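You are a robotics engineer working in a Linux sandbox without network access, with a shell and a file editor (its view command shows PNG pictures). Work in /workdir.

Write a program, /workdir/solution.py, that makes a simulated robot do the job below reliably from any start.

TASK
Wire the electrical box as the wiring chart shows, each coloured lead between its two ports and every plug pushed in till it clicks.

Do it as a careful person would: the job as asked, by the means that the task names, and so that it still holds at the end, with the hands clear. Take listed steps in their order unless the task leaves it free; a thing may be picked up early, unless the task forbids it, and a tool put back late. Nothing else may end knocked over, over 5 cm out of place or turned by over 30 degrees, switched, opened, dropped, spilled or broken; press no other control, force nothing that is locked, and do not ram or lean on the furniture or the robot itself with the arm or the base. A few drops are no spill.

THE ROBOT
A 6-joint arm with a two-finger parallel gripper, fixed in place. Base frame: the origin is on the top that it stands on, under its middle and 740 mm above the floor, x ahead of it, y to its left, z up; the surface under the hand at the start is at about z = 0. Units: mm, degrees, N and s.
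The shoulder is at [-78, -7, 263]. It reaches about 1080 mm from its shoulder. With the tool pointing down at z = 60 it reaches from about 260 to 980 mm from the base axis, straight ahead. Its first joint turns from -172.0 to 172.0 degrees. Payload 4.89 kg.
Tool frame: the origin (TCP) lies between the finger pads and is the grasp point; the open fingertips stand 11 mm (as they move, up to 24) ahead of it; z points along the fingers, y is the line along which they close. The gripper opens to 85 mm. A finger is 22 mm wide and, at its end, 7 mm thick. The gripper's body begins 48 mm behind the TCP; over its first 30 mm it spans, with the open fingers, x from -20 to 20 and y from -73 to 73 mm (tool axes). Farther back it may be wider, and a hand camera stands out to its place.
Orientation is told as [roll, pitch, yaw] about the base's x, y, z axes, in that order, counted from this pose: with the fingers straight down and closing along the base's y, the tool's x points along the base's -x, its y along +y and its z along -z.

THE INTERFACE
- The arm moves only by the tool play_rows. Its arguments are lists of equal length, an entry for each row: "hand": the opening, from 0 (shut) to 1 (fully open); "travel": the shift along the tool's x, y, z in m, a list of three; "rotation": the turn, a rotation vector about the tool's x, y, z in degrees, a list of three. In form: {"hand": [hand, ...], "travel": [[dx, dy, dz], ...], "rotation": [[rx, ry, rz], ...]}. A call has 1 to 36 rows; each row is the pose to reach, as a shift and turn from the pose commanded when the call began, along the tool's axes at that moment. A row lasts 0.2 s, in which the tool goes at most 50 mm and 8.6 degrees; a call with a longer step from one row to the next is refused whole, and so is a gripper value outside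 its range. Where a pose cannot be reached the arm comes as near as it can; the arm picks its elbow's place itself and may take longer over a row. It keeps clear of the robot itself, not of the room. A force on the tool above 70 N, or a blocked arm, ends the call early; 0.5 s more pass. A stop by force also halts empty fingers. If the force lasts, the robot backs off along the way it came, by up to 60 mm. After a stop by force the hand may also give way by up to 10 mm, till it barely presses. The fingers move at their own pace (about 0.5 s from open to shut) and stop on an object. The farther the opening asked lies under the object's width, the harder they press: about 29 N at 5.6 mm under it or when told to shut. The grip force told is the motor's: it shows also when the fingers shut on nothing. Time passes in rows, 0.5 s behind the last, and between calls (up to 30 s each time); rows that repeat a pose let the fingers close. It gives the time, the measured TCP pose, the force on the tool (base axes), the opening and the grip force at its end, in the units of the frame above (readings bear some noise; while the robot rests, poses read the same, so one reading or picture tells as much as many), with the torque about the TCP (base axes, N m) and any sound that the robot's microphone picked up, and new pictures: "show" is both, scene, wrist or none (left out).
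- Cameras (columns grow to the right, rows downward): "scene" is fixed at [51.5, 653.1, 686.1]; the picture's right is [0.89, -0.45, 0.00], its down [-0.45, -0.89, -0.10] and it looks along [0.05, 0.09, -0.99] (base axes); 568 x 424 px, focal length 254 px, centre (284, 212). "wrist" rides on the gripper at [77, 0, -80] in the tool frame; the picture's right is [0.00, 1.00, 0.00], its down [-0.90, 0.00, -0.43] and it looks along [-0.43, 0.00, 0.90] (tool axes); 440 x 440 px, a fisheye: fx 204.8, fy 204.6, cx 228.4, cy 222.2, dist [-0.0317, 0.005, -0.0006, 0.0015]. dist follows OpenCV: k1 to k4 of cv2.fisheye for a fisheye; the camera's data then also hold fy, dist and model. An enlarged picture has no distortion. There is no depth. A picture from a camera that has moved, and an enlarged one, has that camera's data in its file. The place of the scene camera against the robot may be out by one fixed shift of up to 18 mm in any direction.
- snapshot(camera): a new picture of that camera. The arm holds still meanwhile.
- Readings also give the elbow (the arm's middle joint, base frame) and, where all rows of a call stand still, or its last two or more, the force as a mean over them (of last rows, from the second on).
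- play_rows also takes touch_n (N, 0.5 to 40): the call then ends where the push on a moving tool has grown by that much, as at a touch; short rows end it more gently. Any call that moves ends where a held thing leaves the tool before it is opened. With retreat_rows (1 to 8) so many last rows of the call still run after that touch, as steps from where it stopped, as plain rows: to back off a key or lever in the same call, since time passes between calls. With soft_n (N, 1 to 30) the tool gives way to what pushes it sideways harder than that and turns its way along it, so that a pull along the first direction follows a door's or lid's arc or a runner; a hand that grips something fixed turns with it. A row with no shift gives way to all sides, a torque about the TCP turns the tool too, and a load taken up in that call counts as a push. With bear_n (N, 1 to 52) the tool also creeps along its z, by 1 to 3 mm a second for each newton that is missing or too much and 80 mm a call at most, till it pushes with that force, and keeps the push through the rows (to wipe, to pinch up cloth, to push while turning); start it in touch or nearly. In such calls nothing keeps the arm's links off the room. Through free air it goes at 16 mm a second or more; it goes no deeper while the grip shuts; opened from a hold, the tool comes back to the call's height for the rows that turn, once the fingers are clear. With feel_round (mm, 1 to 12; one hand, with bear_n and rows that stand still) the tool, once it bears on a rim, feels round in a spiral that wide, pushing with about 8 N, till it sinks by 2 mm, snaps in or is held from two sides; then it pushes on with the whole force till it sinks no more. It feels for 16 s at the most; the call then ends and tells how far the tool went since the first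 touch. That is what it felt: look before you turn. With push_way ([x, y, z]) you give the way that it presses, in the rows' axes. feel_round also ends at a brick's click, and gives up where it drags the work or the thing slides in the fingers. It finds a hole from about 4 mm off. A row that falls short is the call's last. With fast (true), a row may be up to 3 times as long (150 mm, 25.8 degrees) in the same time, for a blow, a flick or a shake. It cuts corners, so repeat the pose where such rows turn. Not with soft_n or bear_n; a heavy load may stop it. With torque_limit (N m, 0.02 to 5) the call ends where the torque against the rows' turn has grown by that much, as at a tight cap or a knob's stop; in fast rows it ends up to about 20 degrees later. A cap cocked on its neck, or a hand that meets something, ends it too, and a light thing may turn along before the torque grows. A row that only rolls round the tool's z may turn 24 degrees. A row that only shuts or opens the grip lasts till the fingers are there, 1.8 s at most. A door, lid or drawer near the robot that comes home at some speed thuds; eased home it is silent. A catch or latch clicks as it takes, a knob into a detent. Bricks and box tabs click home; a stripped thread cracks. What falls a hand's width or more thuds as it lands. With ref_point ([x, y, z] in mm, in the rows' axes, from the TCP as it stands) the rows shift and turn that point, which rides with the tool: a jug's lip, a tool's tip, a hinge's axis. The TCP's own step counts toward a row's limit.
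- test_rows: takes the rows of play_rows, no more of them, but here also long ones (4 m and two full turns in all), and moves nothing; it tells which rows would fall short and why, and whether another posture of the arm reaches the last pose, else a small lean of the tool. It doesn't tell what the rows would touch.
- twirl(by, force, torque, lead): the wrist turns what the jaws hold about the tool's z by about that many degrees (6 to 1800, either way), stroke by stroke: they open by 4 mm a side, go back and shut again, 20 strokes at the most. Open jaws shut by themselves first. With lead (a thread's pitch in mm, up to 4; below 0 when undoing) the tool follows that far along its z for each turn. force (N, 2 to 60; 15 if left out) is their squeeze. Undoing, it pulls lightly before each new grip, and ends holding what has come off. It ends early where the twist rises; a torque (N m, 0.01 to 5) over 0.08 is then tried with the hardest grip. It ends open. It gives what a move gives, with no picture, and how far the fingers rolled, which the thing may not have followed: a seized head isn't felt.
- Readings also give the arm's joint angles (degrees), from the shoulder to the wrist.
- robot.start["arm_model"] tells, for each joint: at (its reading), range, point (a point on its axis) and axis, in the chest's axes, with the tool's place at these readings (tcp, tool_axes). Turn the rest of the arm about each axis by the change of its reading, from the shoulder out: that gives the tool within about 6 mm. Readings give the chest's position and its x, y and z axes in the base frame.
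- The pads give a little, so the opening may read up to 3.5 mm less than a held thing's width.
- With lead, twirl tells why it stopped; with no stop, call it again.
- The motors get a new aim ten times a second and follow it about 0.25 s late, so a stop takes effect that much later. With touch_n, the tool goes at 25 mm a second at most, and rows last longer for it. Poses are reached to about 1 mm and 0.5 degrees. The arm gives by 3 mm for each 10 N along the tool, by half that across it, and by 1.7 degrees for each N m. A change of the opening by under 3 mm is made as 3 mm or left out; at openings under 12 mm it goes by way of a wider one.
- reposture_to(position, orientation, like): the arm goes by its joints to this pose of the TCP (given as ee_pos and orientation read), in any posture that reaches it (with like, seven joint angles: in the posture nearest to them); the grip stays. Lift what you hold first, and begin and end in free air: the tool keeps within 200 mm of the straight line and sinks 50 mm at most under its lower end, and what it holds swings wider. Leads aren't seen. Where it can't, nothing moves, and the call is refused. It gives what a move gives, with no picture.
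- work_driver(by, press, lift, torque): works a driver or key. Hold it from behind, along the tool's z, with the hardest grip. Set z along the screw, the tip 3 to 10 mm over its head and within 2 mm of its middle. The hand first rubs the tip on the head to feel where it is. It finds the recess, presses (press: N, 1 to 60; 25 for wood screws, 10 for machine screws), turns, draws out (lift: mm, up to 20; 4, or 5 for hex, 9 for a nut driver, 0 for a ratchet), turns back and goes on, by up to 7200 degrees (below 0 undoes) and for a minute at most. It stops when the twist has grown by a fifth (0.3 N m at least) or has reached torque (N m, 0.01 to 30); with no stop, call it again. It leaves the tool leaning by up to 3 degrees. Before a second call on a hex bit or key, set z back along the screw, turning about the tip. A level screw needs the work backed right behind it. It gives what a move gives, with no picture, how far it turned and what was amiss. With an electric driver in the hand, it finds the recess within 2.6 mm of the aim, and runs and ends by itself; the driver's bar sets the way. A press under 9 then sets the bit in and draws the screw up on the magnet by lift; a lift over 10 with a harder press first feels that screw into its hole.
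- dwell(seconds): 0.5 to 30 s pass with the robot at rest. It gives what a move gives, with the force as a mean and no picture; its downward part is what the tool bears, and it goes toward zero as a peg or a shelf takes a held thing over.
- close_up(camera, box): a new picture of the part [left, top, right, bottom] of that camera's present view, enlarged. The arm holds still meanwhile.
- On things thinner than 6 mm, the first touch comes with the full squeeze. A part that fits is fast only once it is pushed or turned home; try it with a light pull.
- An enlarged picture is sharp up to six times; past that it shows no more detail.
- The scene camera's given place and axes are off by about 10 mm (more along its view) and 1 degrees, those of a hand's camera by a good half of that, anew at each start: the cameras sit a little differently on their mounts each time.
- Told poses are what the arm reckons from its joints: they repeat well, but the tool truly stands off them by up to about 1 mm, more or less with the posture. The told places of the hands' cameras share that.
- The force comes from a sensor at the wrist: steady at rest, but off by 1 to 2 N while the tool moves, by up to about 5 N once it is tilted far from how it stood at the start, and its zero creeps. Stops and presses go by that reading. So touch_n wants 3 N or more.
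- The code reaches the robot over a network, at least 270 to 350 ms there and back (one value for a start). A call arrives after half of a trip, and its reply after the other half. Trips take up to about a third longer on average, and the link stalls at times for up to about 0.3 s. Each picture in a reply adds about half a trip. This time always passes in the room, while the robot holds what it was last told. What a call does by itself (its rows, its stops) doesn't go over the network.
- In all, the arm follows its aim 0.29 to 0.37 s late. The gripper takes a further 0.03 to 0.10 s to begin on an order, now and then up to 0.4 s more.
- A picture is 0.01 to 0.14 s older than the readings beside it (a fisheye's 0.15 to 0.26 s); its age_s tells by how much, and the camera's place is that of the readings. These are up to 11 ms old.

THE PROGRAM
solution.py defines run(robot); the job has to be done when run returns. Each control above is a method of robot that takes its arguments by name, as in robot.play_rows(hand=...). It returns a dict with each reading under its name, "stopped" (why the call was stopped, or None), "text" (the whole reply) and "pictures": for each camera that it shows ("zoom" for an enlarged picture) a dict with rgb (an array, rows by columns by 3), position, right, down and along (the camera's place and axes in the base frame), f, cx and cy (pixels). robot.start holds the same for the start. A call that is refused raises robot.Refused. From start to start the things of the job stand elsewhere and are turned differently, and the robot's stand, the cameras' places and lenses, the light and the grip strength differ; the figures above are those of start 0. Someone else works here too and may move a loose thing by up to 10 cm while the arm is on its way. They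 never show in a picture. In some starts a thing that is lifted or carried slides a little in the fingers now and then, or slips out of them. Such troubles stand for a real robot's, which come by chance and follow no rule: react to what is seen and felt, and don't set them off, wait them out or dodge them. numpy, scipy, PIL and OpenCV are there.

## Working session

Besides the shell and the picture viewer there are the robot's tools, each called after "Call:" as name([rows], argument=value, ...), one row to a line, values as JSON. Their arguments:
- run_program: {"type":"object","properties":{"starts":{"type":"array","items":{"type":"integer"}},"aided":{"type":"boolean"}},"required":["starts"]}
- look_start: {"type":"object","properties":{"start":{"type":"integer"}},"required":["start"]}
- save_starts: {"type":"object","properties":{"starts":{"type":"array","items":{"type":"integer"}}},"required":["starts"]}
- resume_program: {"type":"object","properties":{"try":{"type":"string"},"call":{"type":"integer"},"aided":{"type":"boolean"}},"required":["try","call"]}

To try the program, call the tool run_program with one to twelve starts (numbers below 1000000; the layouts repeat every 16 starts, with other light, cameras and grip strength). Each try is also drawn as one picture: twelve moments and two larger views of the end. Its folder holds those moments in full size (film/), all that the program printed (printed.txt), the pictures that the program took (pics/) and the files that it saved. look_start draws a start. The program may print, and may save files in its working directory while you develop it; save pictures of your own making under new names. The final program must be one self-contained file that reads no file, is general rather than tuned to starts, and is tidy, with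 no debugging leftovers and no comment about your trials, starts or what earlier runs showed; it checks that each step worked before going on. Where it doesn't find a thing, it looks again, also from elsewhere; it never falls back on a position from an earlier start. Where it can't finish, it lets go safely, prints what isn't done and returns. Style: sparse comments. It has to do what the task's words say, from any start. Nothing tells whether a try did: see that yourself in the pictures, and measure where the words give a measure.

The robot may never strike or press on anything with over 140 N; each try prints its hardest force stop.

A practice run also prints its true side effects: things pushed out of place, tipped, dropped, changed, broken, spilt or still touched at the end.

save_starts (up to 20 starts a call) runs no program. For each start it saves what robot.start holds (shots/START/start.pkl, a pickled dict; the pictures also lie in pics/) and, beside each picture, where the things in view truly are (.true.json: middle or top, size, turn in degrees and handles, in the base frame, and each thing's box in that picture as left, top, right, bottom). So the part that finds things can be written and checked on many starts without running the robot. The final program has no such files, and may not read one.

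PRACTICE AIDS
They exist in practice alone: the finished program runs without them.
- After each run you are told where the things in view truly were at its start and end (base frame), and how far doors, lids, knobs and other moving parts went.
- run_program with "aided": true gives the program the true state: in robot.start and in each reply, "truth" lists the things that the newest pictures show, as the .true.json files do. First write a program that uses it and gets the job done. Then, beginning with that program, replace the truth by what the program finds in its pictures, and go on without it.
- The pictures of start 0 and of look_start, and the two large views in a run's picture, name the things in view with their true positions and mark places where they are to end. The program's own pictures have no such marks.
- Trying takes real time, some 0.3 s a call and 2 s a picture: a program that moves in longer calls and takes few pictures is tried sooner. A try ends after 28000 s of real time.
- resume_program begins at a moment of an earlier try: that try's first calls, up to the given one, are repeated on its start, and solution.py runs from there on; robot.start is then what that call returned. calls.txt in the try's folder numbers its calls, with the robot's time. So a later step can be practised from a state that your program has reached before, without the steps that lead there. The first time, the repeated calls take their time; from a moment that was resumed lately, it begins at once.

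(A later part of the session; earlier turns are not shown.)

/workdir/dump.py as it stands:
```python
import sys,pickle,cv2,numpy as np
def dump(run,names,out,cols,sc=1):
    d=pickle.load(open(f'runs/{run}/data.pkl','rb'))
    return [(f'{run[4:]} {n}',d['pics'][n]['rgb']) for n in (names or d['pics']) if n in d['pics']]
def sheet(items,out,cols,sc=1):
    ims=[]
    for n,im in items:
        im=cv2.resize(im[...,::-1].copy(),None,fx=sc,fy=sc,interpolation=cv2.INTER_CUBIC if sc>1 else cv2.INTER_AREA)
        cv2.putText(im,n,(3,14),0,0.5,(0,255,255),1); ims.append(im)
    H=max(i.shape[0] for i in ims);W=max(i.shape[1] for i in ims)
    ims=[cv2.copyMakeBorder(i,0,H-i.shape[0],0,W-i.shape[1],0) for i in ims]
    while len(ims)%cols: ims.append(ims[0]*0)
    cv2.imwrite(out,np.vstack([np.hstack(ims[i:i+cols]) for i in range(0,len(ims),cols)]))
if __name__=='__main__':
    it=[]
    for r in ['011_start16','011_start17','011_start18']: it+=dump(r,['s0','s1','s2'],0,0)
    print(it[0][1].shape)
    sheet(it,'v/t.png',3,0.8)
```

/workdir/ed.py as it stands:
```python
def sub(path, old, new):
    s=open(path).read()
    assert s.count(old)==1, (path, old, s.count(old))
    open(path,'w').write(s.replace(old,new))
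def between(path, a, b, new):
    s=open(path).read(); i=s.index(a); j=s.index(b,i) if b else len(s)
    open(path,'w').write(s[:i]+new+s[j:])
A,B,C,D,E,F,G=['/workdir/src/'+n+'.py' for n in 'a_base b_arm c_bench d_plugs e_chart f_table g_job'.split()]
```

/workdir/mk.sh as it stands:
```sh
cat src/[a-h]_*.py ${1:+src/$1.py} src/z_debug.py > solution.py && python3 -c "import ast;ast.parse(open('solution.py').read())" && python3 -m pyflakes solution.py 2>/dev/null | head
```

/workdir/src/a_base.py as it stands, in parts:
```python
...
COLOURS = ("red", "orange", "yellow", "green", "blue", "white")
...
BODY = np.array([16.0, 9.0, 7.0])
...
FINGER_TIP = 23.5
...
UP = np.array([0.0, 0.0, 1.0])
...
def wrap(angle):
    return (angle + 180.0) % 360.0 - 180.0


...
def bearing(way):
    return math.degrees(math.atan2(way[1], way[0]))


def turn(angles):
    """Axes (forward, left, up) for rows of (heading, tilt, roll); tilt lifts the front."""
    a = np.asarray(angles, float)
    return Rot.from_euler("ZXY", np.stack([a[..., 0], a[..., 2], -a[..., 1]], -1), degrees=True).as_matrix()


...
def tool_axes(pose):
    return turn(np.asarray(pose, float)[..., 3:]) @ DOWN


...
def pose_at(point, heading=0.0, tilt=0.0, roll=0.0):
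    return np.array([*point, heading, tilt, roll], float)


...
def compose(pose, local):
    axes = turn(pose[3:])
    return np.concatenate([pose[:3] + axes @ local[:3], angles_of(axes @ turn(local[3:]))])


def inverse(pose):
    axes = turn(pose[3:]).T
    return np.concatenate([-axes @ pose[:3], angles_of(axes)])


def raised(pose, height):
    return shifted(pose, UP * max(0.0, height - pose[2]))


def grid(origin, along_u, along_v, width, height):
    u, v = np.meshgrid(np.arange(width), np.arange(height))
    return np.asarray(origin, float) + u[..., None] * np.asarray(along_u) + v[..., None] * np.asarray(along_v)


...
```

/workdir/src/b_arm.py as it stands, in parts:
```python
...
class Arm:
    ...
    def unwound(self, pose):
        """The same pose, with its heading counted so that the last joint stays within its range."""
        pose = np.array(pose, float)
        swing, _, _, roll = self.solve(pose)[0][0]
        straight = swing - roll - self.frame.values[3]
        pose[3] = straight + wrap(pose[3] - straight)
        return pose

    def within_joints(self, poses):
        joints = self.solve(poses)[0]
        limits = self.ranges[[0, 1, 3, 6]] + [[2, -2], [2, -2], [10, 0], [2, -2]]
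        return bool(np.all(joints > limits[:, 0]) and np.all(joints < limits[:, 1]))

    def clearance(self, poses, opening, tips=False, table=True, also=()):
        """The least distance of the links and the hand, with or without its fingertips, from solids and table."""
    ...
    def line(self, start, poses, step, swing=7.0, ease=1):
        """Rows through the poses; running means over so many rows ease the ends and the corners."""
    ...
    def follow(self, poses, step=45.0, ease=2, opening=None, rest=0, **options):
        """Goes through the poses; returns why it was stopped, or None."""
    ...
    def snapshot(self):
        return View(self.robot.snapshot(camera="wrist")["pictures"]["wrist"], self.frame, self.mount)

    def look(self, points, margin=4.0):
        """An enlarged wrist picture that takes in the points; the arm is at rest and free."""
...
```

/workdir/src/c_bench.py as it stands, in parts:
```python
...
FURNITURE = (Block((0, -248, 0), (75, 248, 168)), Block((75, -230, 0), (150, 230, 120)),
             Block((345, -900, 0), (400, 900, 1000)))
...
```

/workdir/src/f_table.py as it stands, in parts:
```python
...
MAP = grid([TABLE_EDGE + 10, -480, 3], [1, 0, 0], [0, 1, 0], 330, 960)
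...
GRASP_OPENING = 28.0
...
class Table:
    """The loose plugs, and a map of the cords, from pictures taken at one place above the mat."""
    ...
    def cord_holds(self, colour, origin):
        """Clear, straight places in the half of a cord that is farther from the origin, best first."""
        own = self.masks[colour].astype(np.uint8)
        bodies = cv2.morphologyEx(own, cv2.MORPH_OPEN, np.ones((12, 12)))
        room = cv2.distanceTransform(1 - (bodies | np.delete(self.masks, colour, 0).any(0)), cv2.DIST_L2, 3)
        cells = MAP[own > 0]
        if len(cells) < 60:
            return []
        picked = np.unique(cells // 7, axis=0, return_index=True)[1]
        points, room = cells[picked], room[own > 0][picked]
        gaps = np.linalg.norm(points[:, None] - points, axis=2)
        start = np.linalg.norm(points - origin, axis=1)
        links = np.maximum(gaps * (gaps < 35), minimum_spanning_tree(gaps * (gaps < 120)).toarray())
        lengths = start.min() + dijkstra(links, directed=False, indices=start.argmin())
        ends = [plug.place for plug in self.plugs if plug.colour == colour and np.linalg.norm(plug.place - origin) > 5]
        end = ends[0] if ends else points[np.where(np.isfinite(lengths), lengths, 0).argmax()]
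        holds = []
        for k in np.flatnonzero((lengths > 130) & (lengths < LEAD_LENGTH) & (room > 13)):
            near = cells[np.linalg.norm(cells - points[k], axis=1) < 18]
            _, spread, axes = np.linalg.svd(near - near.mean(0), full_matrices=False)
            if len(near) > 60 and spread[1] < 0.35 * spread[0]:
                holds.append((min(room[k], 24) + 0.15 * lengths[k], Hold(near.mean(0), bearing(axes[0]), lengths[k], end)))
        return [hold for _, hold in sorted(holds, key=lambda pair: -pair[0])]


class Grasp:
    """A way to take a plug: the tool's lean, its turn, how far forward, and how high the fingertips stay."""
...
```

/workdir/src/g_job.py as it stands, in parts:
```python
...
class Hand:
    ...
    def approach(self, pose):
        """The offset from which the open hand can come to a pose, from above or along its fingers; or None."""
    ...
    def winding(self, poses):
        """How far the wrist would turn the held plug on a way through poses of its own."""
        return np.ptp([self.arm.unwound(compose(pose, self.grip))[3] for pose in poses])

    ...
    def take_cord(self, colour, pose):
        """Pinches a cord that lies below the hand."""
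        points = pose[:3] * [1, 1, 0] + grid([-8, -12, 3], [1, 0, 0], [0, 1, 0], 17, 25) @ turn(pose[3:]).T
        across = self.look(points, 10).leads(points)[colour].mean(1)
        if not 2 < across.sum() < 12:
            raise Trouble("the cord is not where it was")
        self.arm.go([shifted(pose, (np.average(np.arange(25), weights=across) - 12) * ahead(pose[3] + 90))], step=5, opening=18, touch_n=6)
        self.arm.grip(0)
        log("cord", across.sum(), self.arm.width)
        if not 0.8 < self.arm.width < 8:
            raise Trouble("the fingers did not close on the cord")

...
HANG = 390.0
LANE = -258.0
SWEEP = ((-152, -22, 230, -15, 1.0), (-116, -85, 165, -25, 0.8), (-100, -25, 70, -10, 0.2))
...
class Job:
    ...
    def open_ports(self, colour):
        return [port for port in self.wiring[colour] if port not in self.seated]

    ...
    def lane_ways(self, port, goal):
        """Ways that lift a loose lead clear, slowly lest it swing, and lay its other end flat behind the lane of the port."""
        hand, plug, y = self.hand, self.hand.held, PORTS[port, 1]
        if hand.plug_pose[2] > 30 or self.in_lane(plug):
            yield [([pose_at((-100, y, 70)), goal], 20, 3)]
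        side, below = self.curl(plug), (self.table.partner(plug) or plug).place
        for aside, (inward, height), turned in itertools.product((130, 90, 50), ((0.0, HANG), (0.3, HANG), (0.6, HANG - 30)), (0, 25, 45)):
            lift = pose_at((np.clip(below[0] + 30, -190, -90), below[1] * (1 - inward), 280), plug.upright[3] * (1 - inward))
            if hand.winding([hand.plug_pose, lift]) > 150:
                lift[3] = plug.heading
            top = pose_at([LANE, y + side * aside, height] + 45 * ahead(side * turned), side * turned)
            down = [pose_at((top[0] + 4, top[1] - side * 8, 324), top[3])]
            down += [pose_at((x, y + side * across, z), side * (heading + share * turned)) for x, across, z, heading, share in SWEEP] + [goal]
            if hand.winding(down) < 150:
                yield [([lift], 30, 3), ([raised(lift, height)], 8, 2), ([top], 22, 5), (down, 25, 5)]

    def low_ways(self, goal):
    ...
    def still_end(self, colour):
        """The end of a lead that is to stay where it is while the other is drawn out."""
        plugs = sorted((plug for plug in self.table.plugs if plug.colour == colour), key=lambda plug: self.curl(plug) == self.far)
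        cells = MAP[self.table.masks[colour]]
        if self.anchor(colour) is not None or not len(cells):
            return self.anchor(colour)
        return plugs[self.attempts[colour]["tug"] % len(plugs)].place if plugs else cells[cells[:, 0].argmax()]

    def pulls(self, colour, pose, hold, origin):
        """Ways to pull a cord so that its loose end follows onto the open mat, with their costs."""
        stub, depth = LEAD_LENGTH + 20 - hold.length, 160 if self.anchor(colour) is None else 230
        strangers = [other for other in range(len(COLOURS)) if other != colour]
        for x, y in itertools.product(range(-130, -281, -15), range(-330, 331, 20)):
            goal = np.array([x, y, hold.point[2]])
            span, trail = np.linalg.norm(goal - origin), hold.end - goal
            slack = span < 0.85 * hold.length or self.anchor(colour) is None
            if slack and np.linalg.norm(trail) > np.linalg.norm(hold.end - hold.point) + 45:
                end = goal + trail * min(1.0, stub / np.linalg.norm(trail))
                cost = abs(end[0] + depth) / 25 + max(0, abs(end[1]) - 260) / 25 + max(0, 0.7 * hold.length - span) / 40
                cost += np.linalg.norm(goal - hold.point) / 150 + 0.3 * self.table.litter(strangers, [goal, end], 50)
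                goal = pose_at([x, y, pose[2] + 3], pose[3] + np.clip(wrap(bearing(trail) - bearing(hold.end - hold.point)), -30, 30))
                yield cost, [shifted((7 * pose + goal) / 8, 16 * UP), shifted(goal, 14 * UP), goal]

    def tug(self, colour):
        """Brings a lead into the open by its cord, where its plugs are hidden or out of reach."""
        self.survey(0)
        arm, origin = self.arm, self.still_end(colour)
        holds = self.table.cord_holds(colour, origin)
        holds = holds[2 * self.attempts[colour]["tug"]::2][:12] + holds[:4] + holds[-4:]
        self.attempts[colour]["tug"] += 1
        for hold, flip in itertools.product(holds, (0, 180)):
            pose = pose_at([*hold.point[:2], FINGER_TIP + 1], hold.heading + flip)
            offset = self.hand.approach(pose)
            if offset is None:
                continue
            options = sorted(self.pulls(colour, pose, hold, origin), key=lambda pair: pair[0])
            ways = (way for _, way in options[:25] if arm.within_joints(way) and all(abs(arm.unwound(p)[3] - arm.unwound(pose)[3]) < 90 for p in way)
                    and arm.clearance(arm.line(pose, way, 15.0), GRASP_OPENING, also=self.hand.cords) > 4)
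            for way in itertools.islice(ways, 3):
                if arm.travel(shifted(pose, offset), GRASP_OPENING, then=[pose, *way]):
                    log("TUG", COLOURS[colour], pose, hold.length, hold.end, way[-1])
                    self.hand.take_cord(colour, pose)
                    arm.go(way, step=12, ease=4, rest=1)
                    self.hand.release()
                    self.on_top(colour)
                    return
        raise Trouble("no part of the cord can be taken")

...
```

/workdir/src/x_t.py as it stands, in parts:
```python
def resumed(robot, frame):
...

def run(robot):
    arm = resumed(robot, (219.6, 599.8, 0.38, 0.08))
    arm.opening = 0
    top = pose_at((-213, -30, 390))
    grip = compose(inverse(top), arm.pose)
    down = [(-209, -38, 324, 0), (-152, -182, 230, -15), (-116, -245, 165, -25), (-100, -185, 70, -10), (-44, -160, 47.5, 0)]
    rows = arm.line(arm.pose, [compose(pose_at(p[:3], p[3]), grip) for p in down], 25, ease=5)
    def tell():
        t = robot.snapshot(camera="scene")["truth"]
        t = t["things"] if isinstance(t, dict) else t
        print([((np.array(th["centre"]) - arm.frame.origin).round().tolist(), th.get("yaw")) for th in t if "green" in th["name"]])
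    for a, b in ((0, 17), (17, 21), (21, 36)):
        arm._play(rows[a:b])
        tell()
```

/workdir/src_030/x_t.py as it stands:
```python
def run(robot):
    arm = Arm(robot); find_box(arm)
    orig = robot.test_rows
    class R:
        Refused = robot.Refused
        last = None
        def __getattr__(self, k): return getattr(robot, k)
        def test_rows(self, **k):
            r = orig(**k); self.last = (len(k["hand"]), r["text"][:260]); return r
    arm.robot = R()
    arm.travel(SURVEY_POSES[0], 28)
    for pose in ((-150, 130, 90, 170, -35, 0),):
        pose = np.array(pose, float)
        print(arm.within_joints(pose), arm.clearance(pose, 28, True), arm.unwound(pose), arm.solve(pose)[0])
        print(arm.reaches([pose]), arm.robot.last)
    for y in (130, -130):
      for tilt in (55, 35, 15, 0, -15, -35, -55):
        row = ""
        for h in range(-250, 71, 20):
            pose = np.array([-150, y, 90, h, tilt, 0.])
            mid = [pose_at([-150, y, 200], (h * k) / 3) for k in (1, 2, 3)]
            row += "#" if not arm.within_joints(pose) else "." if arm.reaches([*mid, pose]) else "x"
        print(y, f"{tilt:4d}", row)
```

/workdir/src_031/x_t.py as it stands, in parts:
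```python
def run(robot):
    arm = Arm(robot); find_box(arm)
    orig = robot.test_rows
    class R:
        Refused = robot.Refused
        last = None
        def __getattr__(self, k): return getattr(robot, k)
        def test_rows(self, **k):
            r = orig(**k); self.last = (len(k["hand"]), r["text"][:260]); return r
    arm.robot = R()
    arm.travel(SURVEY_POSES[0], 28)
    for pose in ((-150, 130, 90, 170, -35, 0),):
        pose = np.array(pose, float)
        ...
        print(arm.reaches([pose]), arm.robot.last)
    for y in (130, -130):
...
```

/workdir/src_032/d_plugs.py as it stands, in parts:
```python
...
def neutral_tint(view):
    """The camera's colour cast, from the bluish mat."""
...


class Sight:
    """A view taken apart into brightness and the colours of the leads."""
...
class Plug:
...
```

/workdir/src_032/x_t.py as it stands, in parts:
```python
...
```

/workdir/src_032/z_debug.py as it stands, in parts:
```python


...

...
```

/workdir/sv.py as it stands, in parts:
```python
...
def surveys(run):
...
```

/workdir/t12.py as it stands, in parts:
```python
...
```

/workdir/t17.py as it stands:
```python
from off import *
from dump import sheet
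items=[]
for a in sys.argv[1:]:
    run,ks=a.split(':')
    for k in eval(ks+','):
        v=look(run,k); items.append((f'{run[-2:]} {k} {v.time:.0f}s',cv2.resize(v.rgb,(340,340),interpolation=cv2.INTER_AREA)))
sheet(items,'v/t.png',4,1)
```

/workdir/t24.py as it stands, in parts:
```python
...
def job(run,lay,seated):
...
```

```bash
cd /workdir && python3 - <<'EOF'
s=open('src/x_t.py').read()
i=s.index('def run(robot):')
open('src/x_t.py','w').write(s[:i]+'''def run(robot):
    arm = resumed(robot, (219.6, 599.8, 0.38, 0.08))
    arm.opening = 0
    grip = compose(inverse(pose_at((-213, -30, 390))), arm.pose)
    y = -160
    def go(path, step, ease):
        arm.follow([compose(pose_at((p[0], y + p[1], p[2]), p[3]), grip) for p in path], step=step, ease=ease)
    def tell():
        t = robot.snapshot(camera="scene")["truth"]
        t = t["things"] if isinstance(t, dict) else t
        t = [((np.array(th["centre"]) - arm.frame.origin - [0, y, 0]).round().astype(int).tolist(), round(wrap(th.get("yaw") + 90))) for th in t if "green plug" in th["name"]]
        return min(t, key=lambda p: p[0][0])
    sweep = [(-152, -22, 230, -15), (-116, -85, 165, -25), (-100, -25, 70, -10), (-44, 0, 47.5, 0)]
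    V = {"V1": (-203, [(-203, 130, 300, 0)]), "V2": (-203, [(-203, 100, 300, 0)]), "V3": (-203, [(-195, 85, 280, 0)]), "V4": (-203, [(-203, 70, 260, 0)]), "V0": (-213, None)}
    for k in range(3):
        for name, (x, land) in V.items():
            go([(x, 130, 390, 0)], 22, 5)
            if land:
                go(land, 15, 3)
                mid = tell()
                go(sweep, 25, 5)
            else:
                mid = None
                go([(-209, 122, 324, 0)] + sweep, 25, 5)
            print(name, mid, tell())
            go([(-120, 0, 150, 0), (-190, 100, 280, 0)], 30, 3)
            go([(-190, 100, 390, 0)], 8, 2)
''')
EOF
sh mk.sh x_t
```

```text
(no output)
```

Call:
resume_program(try="038_start112", call=228, aided=true)

```text
start 112: the program ran to its end; ended at 659 s after 99 calls; force stops 0; side effects: eb green lead a is still touched; picture: runs/041_start112/film.png
truly, at the start (base frame, mm): green lead middle [96.0, 807.0, 3.0]; green plug middle [192.0, 818.0, 7.0], turned -82.0 degrees; green plug middle [199.0, 766.0, 7.0], turned -82.0 degrees; red lead middle [-41.0, 712.0, 3.0]; red plug middle [39.0, 783.0, 7.0], turned -62.0 degrees; red plug middle [63.0, 737.0, 7.0], turned -62.0 degrees; orange lead middle [72.0, 682.0, 3.0]; orange plug middle [174.0, 715.0, 7.0], turned -86.0 degrees; orange plug middle [178.0, 663.0, 7.0], turned -86.0 degrees; yellow lead middle [83.0, 548.0, 3.0]; yellow plug middle [189.0, 553.0, 7.0], turned -102.0 degrees; yellow plug middle [179.0, 502.0, 7.0], turned -102.0 degrees; blue lead middle [32.0, 446.0, 3.0]; blue plug middle [139.0, 457.0, 7.0], turned -98.0 degrees; blue plug middle [131.0, 406.0, 7.0], turned -98.0 degrees; white lead middle [-32.0, 356.0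, 3.0]
truly, at the end (base frame, mm): green lead middle [-18.0, 556.0, 256.0]; green plug middle [35.0, 540.0, 388.0], turned -90.0 degrees; green plug middle [-39.0, 557.0, 80.0], turned -4.0 degrees; red lead middle [60.0, 677.0, 16.0]; red plug middle [-29.0, 786.0, 7.0], turned 19.0 degrees; red plug middle [209.0, 696.0, 40.0], turned -90.0 degrees; orange lead middle [62.0, 499.0, 12.0]; orange plug middle [-32.0, 613.0, 7.0], turned 29.0 degrees; orange plug middle [209.0, 504.0, 40.0], turned -90.0 degrees; yellow lead middle [73.0, 777.0, 12.0]; yellow plug middle [209.0, 760.0, 40.0], turned -90.0 degrees; yellow plug middle [26.0, 658.0, 7.0], turned -179.0 degrees; blue lead middle [55.0, 566.0, 11.0]; blue plug middle [-52.0, 677.0, 7.0], turned 33.0 degrees; blue plug middle [209.0, 568.0, 40.0], turned -90.0 degrees; white lead middle [58.0, 623.0, 11.0]
V1 ([-269, 149, 20], -177) ([-267, 113, 7], -96)
V2 ([-266, 101, 20], -179) ([-274, 105, 7], 175)
V3 ([-262, 106, 18], -179) ([-274, 104, 7], -54)
V4 ([-263, 90, 16], 142) ([-313, 68, 7], -44)
V0 None ([-253, 97, 7], -76)
V1 ([-256, 124, 21], 116) ([-250, 106, 7], -88)
V2 ([-271, 106, 21], 109) ([-271, 96, 7], -81)
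V3 ([-256, 115, 19], 69) ([-241, 110, 7], -90)
V4 ([-276, 83, 16], 34) ([-256, 90, 7], -88)
V0 None ([-242, 108, 7], -93)
V1 ([-265, 133, 20], 95) ([-245, 119, 7], -89)
V2 ([-261, 101, 21], 86) ([-253, 92, 7], -87)
V3 ([-242, 81, 19], 58) ([-251, 83, 7], -89)
V4 ([-263, 66, 16], 47) ([-269, 75, 7], -80)
V0 None ([-236, 103, 7], -97)
```

```bash
cd /workdir && cat > e1.py <<'EOF'
from ed import *
sub(G, "LANE = -258.0", "LANE = -250.0")
sub(G, """            down = [pose_at((top[0] + 4, top[1] - side * 8, 324), top[3])]
            down += [pose_at((x, y + side * across, z), side * (heading + share * turned)) for x, across, z, heading, share in SWEEP] + [goal]
            if hand.winding(down) < 150:
                yield [([lift], 30, 3), ([raised(lift, height)], 8, 2), ([top], 22, 5), (down, 25, 5)]
""", """            landed = pose_at((top[0], top[1] - side * 8, 302), top[3])
            sweep = [pose_at((x, y + side * across, z), side * (heading + share * turned)) for x, across, z, heading, share in SWEEP] + [goal]
            if hand.winding([top, *sweep]) < 150:
                yield [([lift], 30, 3), ([raised(lift, height)], 8, 2), ([top], 22, 5), ([landed], 15, 3), (sweep, 25, 5)]
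""")
sub(F, """        cells = MAP[own > 0]
        if len(cells) < 60:
            return []
        picked = np.unique(cells // 7, axis=0, return_index=True)[1]
        points, room = cells[picked], room[own > 0][picked]
""", """        cord = (own > 0) & (room > 3)
        cells = MAP[cord]
        if len(cells) < 60:
            return []
        picked = np.unique(cells // 7, axis=0, return_index=True)[1]
        points, room = cells[picked], room[cord][picked]
""")
sub(F, "gaps * (gaps < 35), minimum", "gaps * (gaps < 15), minimum")
sub(G, """        for hold, flip in itertools.product(holds, (0, 180)):
            pose = pose_at([*hold.point[:2], FINGER_TIP + 1], hold.heading + flip)
""", """        for tilt, hold, flip in itertools.product((0, 25, -25), holds, (0, 180)):
            pose = Grasp(tilt, 0, flip, 0, 1).pose(Plug(colour, pose_at([*hold.point[:2], BODY[2]], hold.heading)))
""")
sub(G, """                goal = pose_at([x, y, pose[2] + 3], pose[3] + np.clip(wrap(bearing(trail) - bearing(hold.end - hold.point)), -30, 30))
""", """                goal = pose + pose_at(goal - hold.point + 3 * UP, np.clip(wrap(bearing(trail) - bearing(hold.end - hold.point)), -30, 30))
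""")
sub(G, """        points = pose[:3] * [1, 1, 0] + grid([-8, -12, 3], [1, 0, 0], [0, 1, 0], 17, 25) @ turn(pose[3:]).T
""", """        tip = pose[:3] + FINGER_TIP * tool_axes(pose)[:, 2]
        points = tip * [1, 1, 0] + grid([-8, -12, 3], [1, 0, 0], [0, 1, 0], 17, 25) @ turn([pose[3], 0, 0]).T
""")
EOF
python3 e1.py; sh mk.sh; cat > t33.py <<'EOF'
from t24 import *
import sys
def tugs(run,lay,k,colour,seated,count=8):
    J=job(run,lay,seated); wanted=[len(J.open_ports(c)) for c in range(6)]
    n=surveys(run)[k][1]; tint=neutral_tint(look(run,surveys(run)[0][1]))
    S=[Sight(look(run,n+i),tint) for i in range(3)]
    J.table=T=Table(S,[(135,470),(-165,165),(-470,-135)],wanted,list(J.seated.values()),list(FURNITURE),lambda p:0)
    arm=J.arm; origin=J.still_end(colour); H=T.cord_holds(colour,origin)
    print(run,k,len(H),origin.round(),[(COLOURS[p.colour],p.pose[[0,1,3]].round()) for p in T.plugs if p.colour==colour])
    for h in H[::2][:count]:
        out=[]
        for tilt,flip in itertools.product((0,25,-25),(0,180)):
            pose=Grasp(tilt, 0, flip, 0, 1).pose(Plug(colour, pose_at([*h.point[:2], BODY[2]], h.heading)))
            if J.hand.approach(pose) is None: out.append('-'); continue
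            opts=sorted(J.pulls(colour,pose,h,origin),key=lambda p:p[0])
            c=[w for _,w in opts[:25] if arm.within_joints(w) and all(abs(arm.unwound(p)[3]-arm.unwound(pose)[3])<90 for p in w) and arm.clearance(arm.line(pose,w,15.0),GRASP_OPENING,also=J.hand.cords)>4]
            out.append(str(c[0][-1][:2].round()) if c else str(len(opts)))
        print('  ',h.point[:2].round(),round(h.heading),round(h.length),h.end[:2].round(),*out)
if __name__=='__main__':
    tugs('038_start127',15,7,5,[0,1,3,4,5])
    tugs('032_start85',5,17,3,[q for q in range(12) if q!=9],3)
    tugs('038_start114',2,16,5,[0,1,3,4,5],4)
EOF
python3 t33.py; python3 t30.py 038 | grep -E "^flip|^[0-9]+ [0-9]+ [0-9]+ snap| 180.0 "; grep -E "grasp|width|held|push|press|NOTIN|SLID|SEATED" runs/038_start118/log.txt | awk '$1+0>760 && $1+0<850' | cut -c1-140
```

```text
038_start127 7 44 [-124. -345.    7.] [('white', array([-134., -323.,    4.])), ('white', array([-124., -345.,   21.]))]
   [-210. -328.] 3 298 [-134. -323.] [-160. -150.] [-160. -150.] - [-153. -150.] [-153. -150.] -
   [-217. -329.] 5 291 [-134. -323.] [-160. -150.] [-160. -150.] - [-153. -149.] [-153. -149.] -
   [-224. -329.] 7 284 [-134. -323.] - - - [-153. -149.] [-153. -149.] -
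   [-231. -330.] 9 278 [-134. -323.] - - - [-168. -149.] [-168. -149.] -
   [-238. -331.] 10 271 [-134. -323.] - - - [-168. -149.] [-168. -149.] -
   [-238. -332.] 10 269 [-134. -323.] - - - [-168. -169.] [-168. -169.] -
   [-252. -334.] 12 255 [-134. -323.] - - - [-168. -148.] [-168. -148.] -
   [-260. -336.] 14 248 [-134. -323.] - - - [-168. -148.] [-168. -148.] -
032_start85 17 39 [ -40. -160.   40.] []
   [-293. -175.] 174 299 [-330. -172.] [-220. -270.] [-220. -270.] [-213. -271.] [-227. -269.] [-227. -269.] [-213. -271.]
   [-287. -176.] 174 292 [-330. -172.] [-205. -270.] [-205. -270.] [-198. -271.] [-212. -269.] [-212. -269.] [-198. -271.]
   [-280. -177.] 173 285 [-330. -172.] [-205. -270.] [-205. -270.] [-198. -271.] [-212. -269.] [-212. -269.] [-198. -271.]
038_start114 16 38 [-139. -291.    7.] [('white', array([-139., -291.,  -16.]))]
   [-210. -268.] 156 292 [-166. -288.] [-160.  -30.] [-160.  -30.] [-153.  -33.] [-167.  -27.] [-167.  -27.] [-153.  -33.]
   [-216. -265.] 157 285 [-166. -288.] [-160.  -30.] [-160.  -30.] [-153.  -33.] [-167.  -27.] [-167.  -27.] [-153.  -33.]
   [-225. -261.] 158 276 [-166. -288.] [-160.  -10.] [-160.  -10.] [-153.  -13.] [-167.   -7.] [-167.   -7.] [-153.  -13.]
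   [-233. -258.] 157 267 [-166. -288.] [-160.  -10.] [-160.  -10.] [-153.  -13.] [-167.   -7.] [-167.   -7.] [-153.  -13.]
flip 0
0 60 1 snap 1 rim 0 in-noclick 0
60 100 19 snap 19 rim 0 in-noclick 0
100 130 2 snap 2 rim 0 in-noclick 0
130 160 63 snap 61 rim 2 in-noclick 0
160 190 46 snap 45 rim 1 in-noclick 0
190 230 3 snap 3 rim 0 in-noclick 0
230 400 0 snap 0 rim 0 in-noclick 0
flip 180
0 60 0 snap 0 rim 0 in-noclick 0
60 100 0 snap 0 rim 0 in-noclick 0
100 130 1 snap 0 rim 1 in-noclick 0
130 160 4 snap 3 rim 1 in-noclick 0
160 190 5 snap 4 rim 0 in-noclick 1
190 230 0 snap 0 rim 0 in-noclick 0
230 400 0 snap 0 rim 0 in-noclick 0
03814 377s 0 180.0 128 -8.5 2.7 -51.8 -24.8 False 0.5
03818 751s 0 180.0 165 -3.7 2.8 -34.9 -20.9 False -2.0
03818 1140s 0 180.0 158 -3.9 2.8 -40.7 -22.9 False -2.7
766s push -26.5 [-0.60 1.00 0.90] 
769s held 114 [0.07 -0.03 -0.03 -0.43 0.08 -0.36] (0.30 0.30 0.30) 18.0
777s push -26.5 [-0.70 1.00 0.60] 
780s held 115 [-0.17 0.10 0.08 -0.34 0.06 -0.37] (0.31 0.30 0.30) 18.0
788s push -22.5 [-1.00 1.40 -0.40] 
791s held 116 [0.17 -0.08 0.00 0.02 0.02 -0.25] (0.30 0.30 0.30) 18.0
799s push -25.7 [0.30 0.40 2.6] 
802s held 117 [-0.23 -0.25 -0.08 -0.06 -0.05 -0.35] (0.31 0.31 0.31) 18.0
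809s push -25.9 [0.30 1.20 2.8] 
812s held 118 [0.05 0.31 -0.00 -0.02 0.03 -0.48] (0.31 0.31 0.32) 18.0
820s push -24.9 [-1.50 1.20 -2.3] 
822s NOTIN
```

```bash
cd /workdir && grep -E "grasp|width|held|push|press|eased|NOTIN|SLID|SEATED" runs/038_start118/log.txt | awk '($1+0>725 && $1+0<760) || ($1+0>1115 && $1+0<1220)' | cut -c1-140; python3 t17.py 038_start118:111,112,113,116,$(grep held runs/038_start118/log.txt | awk '$1+0>1130 && $1+0<1170 {printf $3","}' | cut -d, -f1-4)
```

```text
728s grasp <white [-244.9 176.2 6.9 103.8 -2.0 -0.15] 0.57> 1.07 (180 -35 0) -1.50 1.50 [0.00 0.00 45.0]
734s width 18.0 [-0.21 0.03 0.65 0.34 -0.00 0.08] [-0.34 0.59 1.41]
743s held 112 [-0.35 0.61 -0.05 -0.03 0.09 -0.88] (0.31 0.30 0.31) 18.0
751s push -20.9 [-0.80 0.10 0.20] 
753s press -19.6 [-20.1 4.4 5.5]  [-0.14 1.26 0.12 -0.70 -0.14]
755s eased -18.6 [-8.4 3.9 7.8]
758s held 113 [-0.07 0.05 -0.05 0.47 -0.01 -0.23] (0.29 0.29 0.29) 18.0
1118s grasp <white [-191.7 71.4 7.0 85.4 -2.7 -0.57] 0.54> 1.22 (180 -41 0) -1.50 1.50 [0.00 0.00 45.0]
1124s width 18.0 [0.23 0.27 0.06 0.26 -0.10 0.23] [-0.50 0.94 2.0]
1132s held 163 [-0.62 1.03 0.02 0.01 0.25 -0.64] (0.31 0.31 0.31) 18.0
1140s push -22.9 [0.70 3.2 5.6] 
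1143s held 164 [-0.14 -0.48 -0.03 0.05 0.07 -0.21] (0.30 0.30 0.30) 18.0
1148s push -22.4 [-1.30 1.60 0.30] 
1150s press -20.8 [-20.9 5.8 4.0]  [0.09 1.01 0.06 -0.88 -0.31]
1152s eased -20.6 [-9.9 4.2 4.6]
1155s held 165 [-0.09 0.23 0.05 -0.21 0.09 -0.28] (0.35 0.34 0.34) 18.0
1162s push -26.5 [-1.20 1.00 0.60] 
1166s held 166 [0.27 -0.26 0.00 0.05 0.02 -0.33] (0.31 0.32 0.32) 18.0
1174s push -26.2 [0.60 1.50 0.70] 
1177s held 167 [-0.09 0.00 -0.04 -0.15 0.01 -0.12] (0.31 0.31 0.31) 18.0
1182s push -22.6 [-0.50 0.60 -0.70] 
1185s held 168 [0.11 -0.16 -0.00 -0.18 0.07 0.00] (0.32 0.32 0.32) 18.0
1192s push -26.0 [0.90 0.90 0.70] 
1196s held 169 [0.07 0.12 0.03 0.10 0.07 -0.18] (0.31 0.31 0.31) 18.0
1204s push -23.1 [-0.50 0.90 -3.0] 
1205s NOTIN
```

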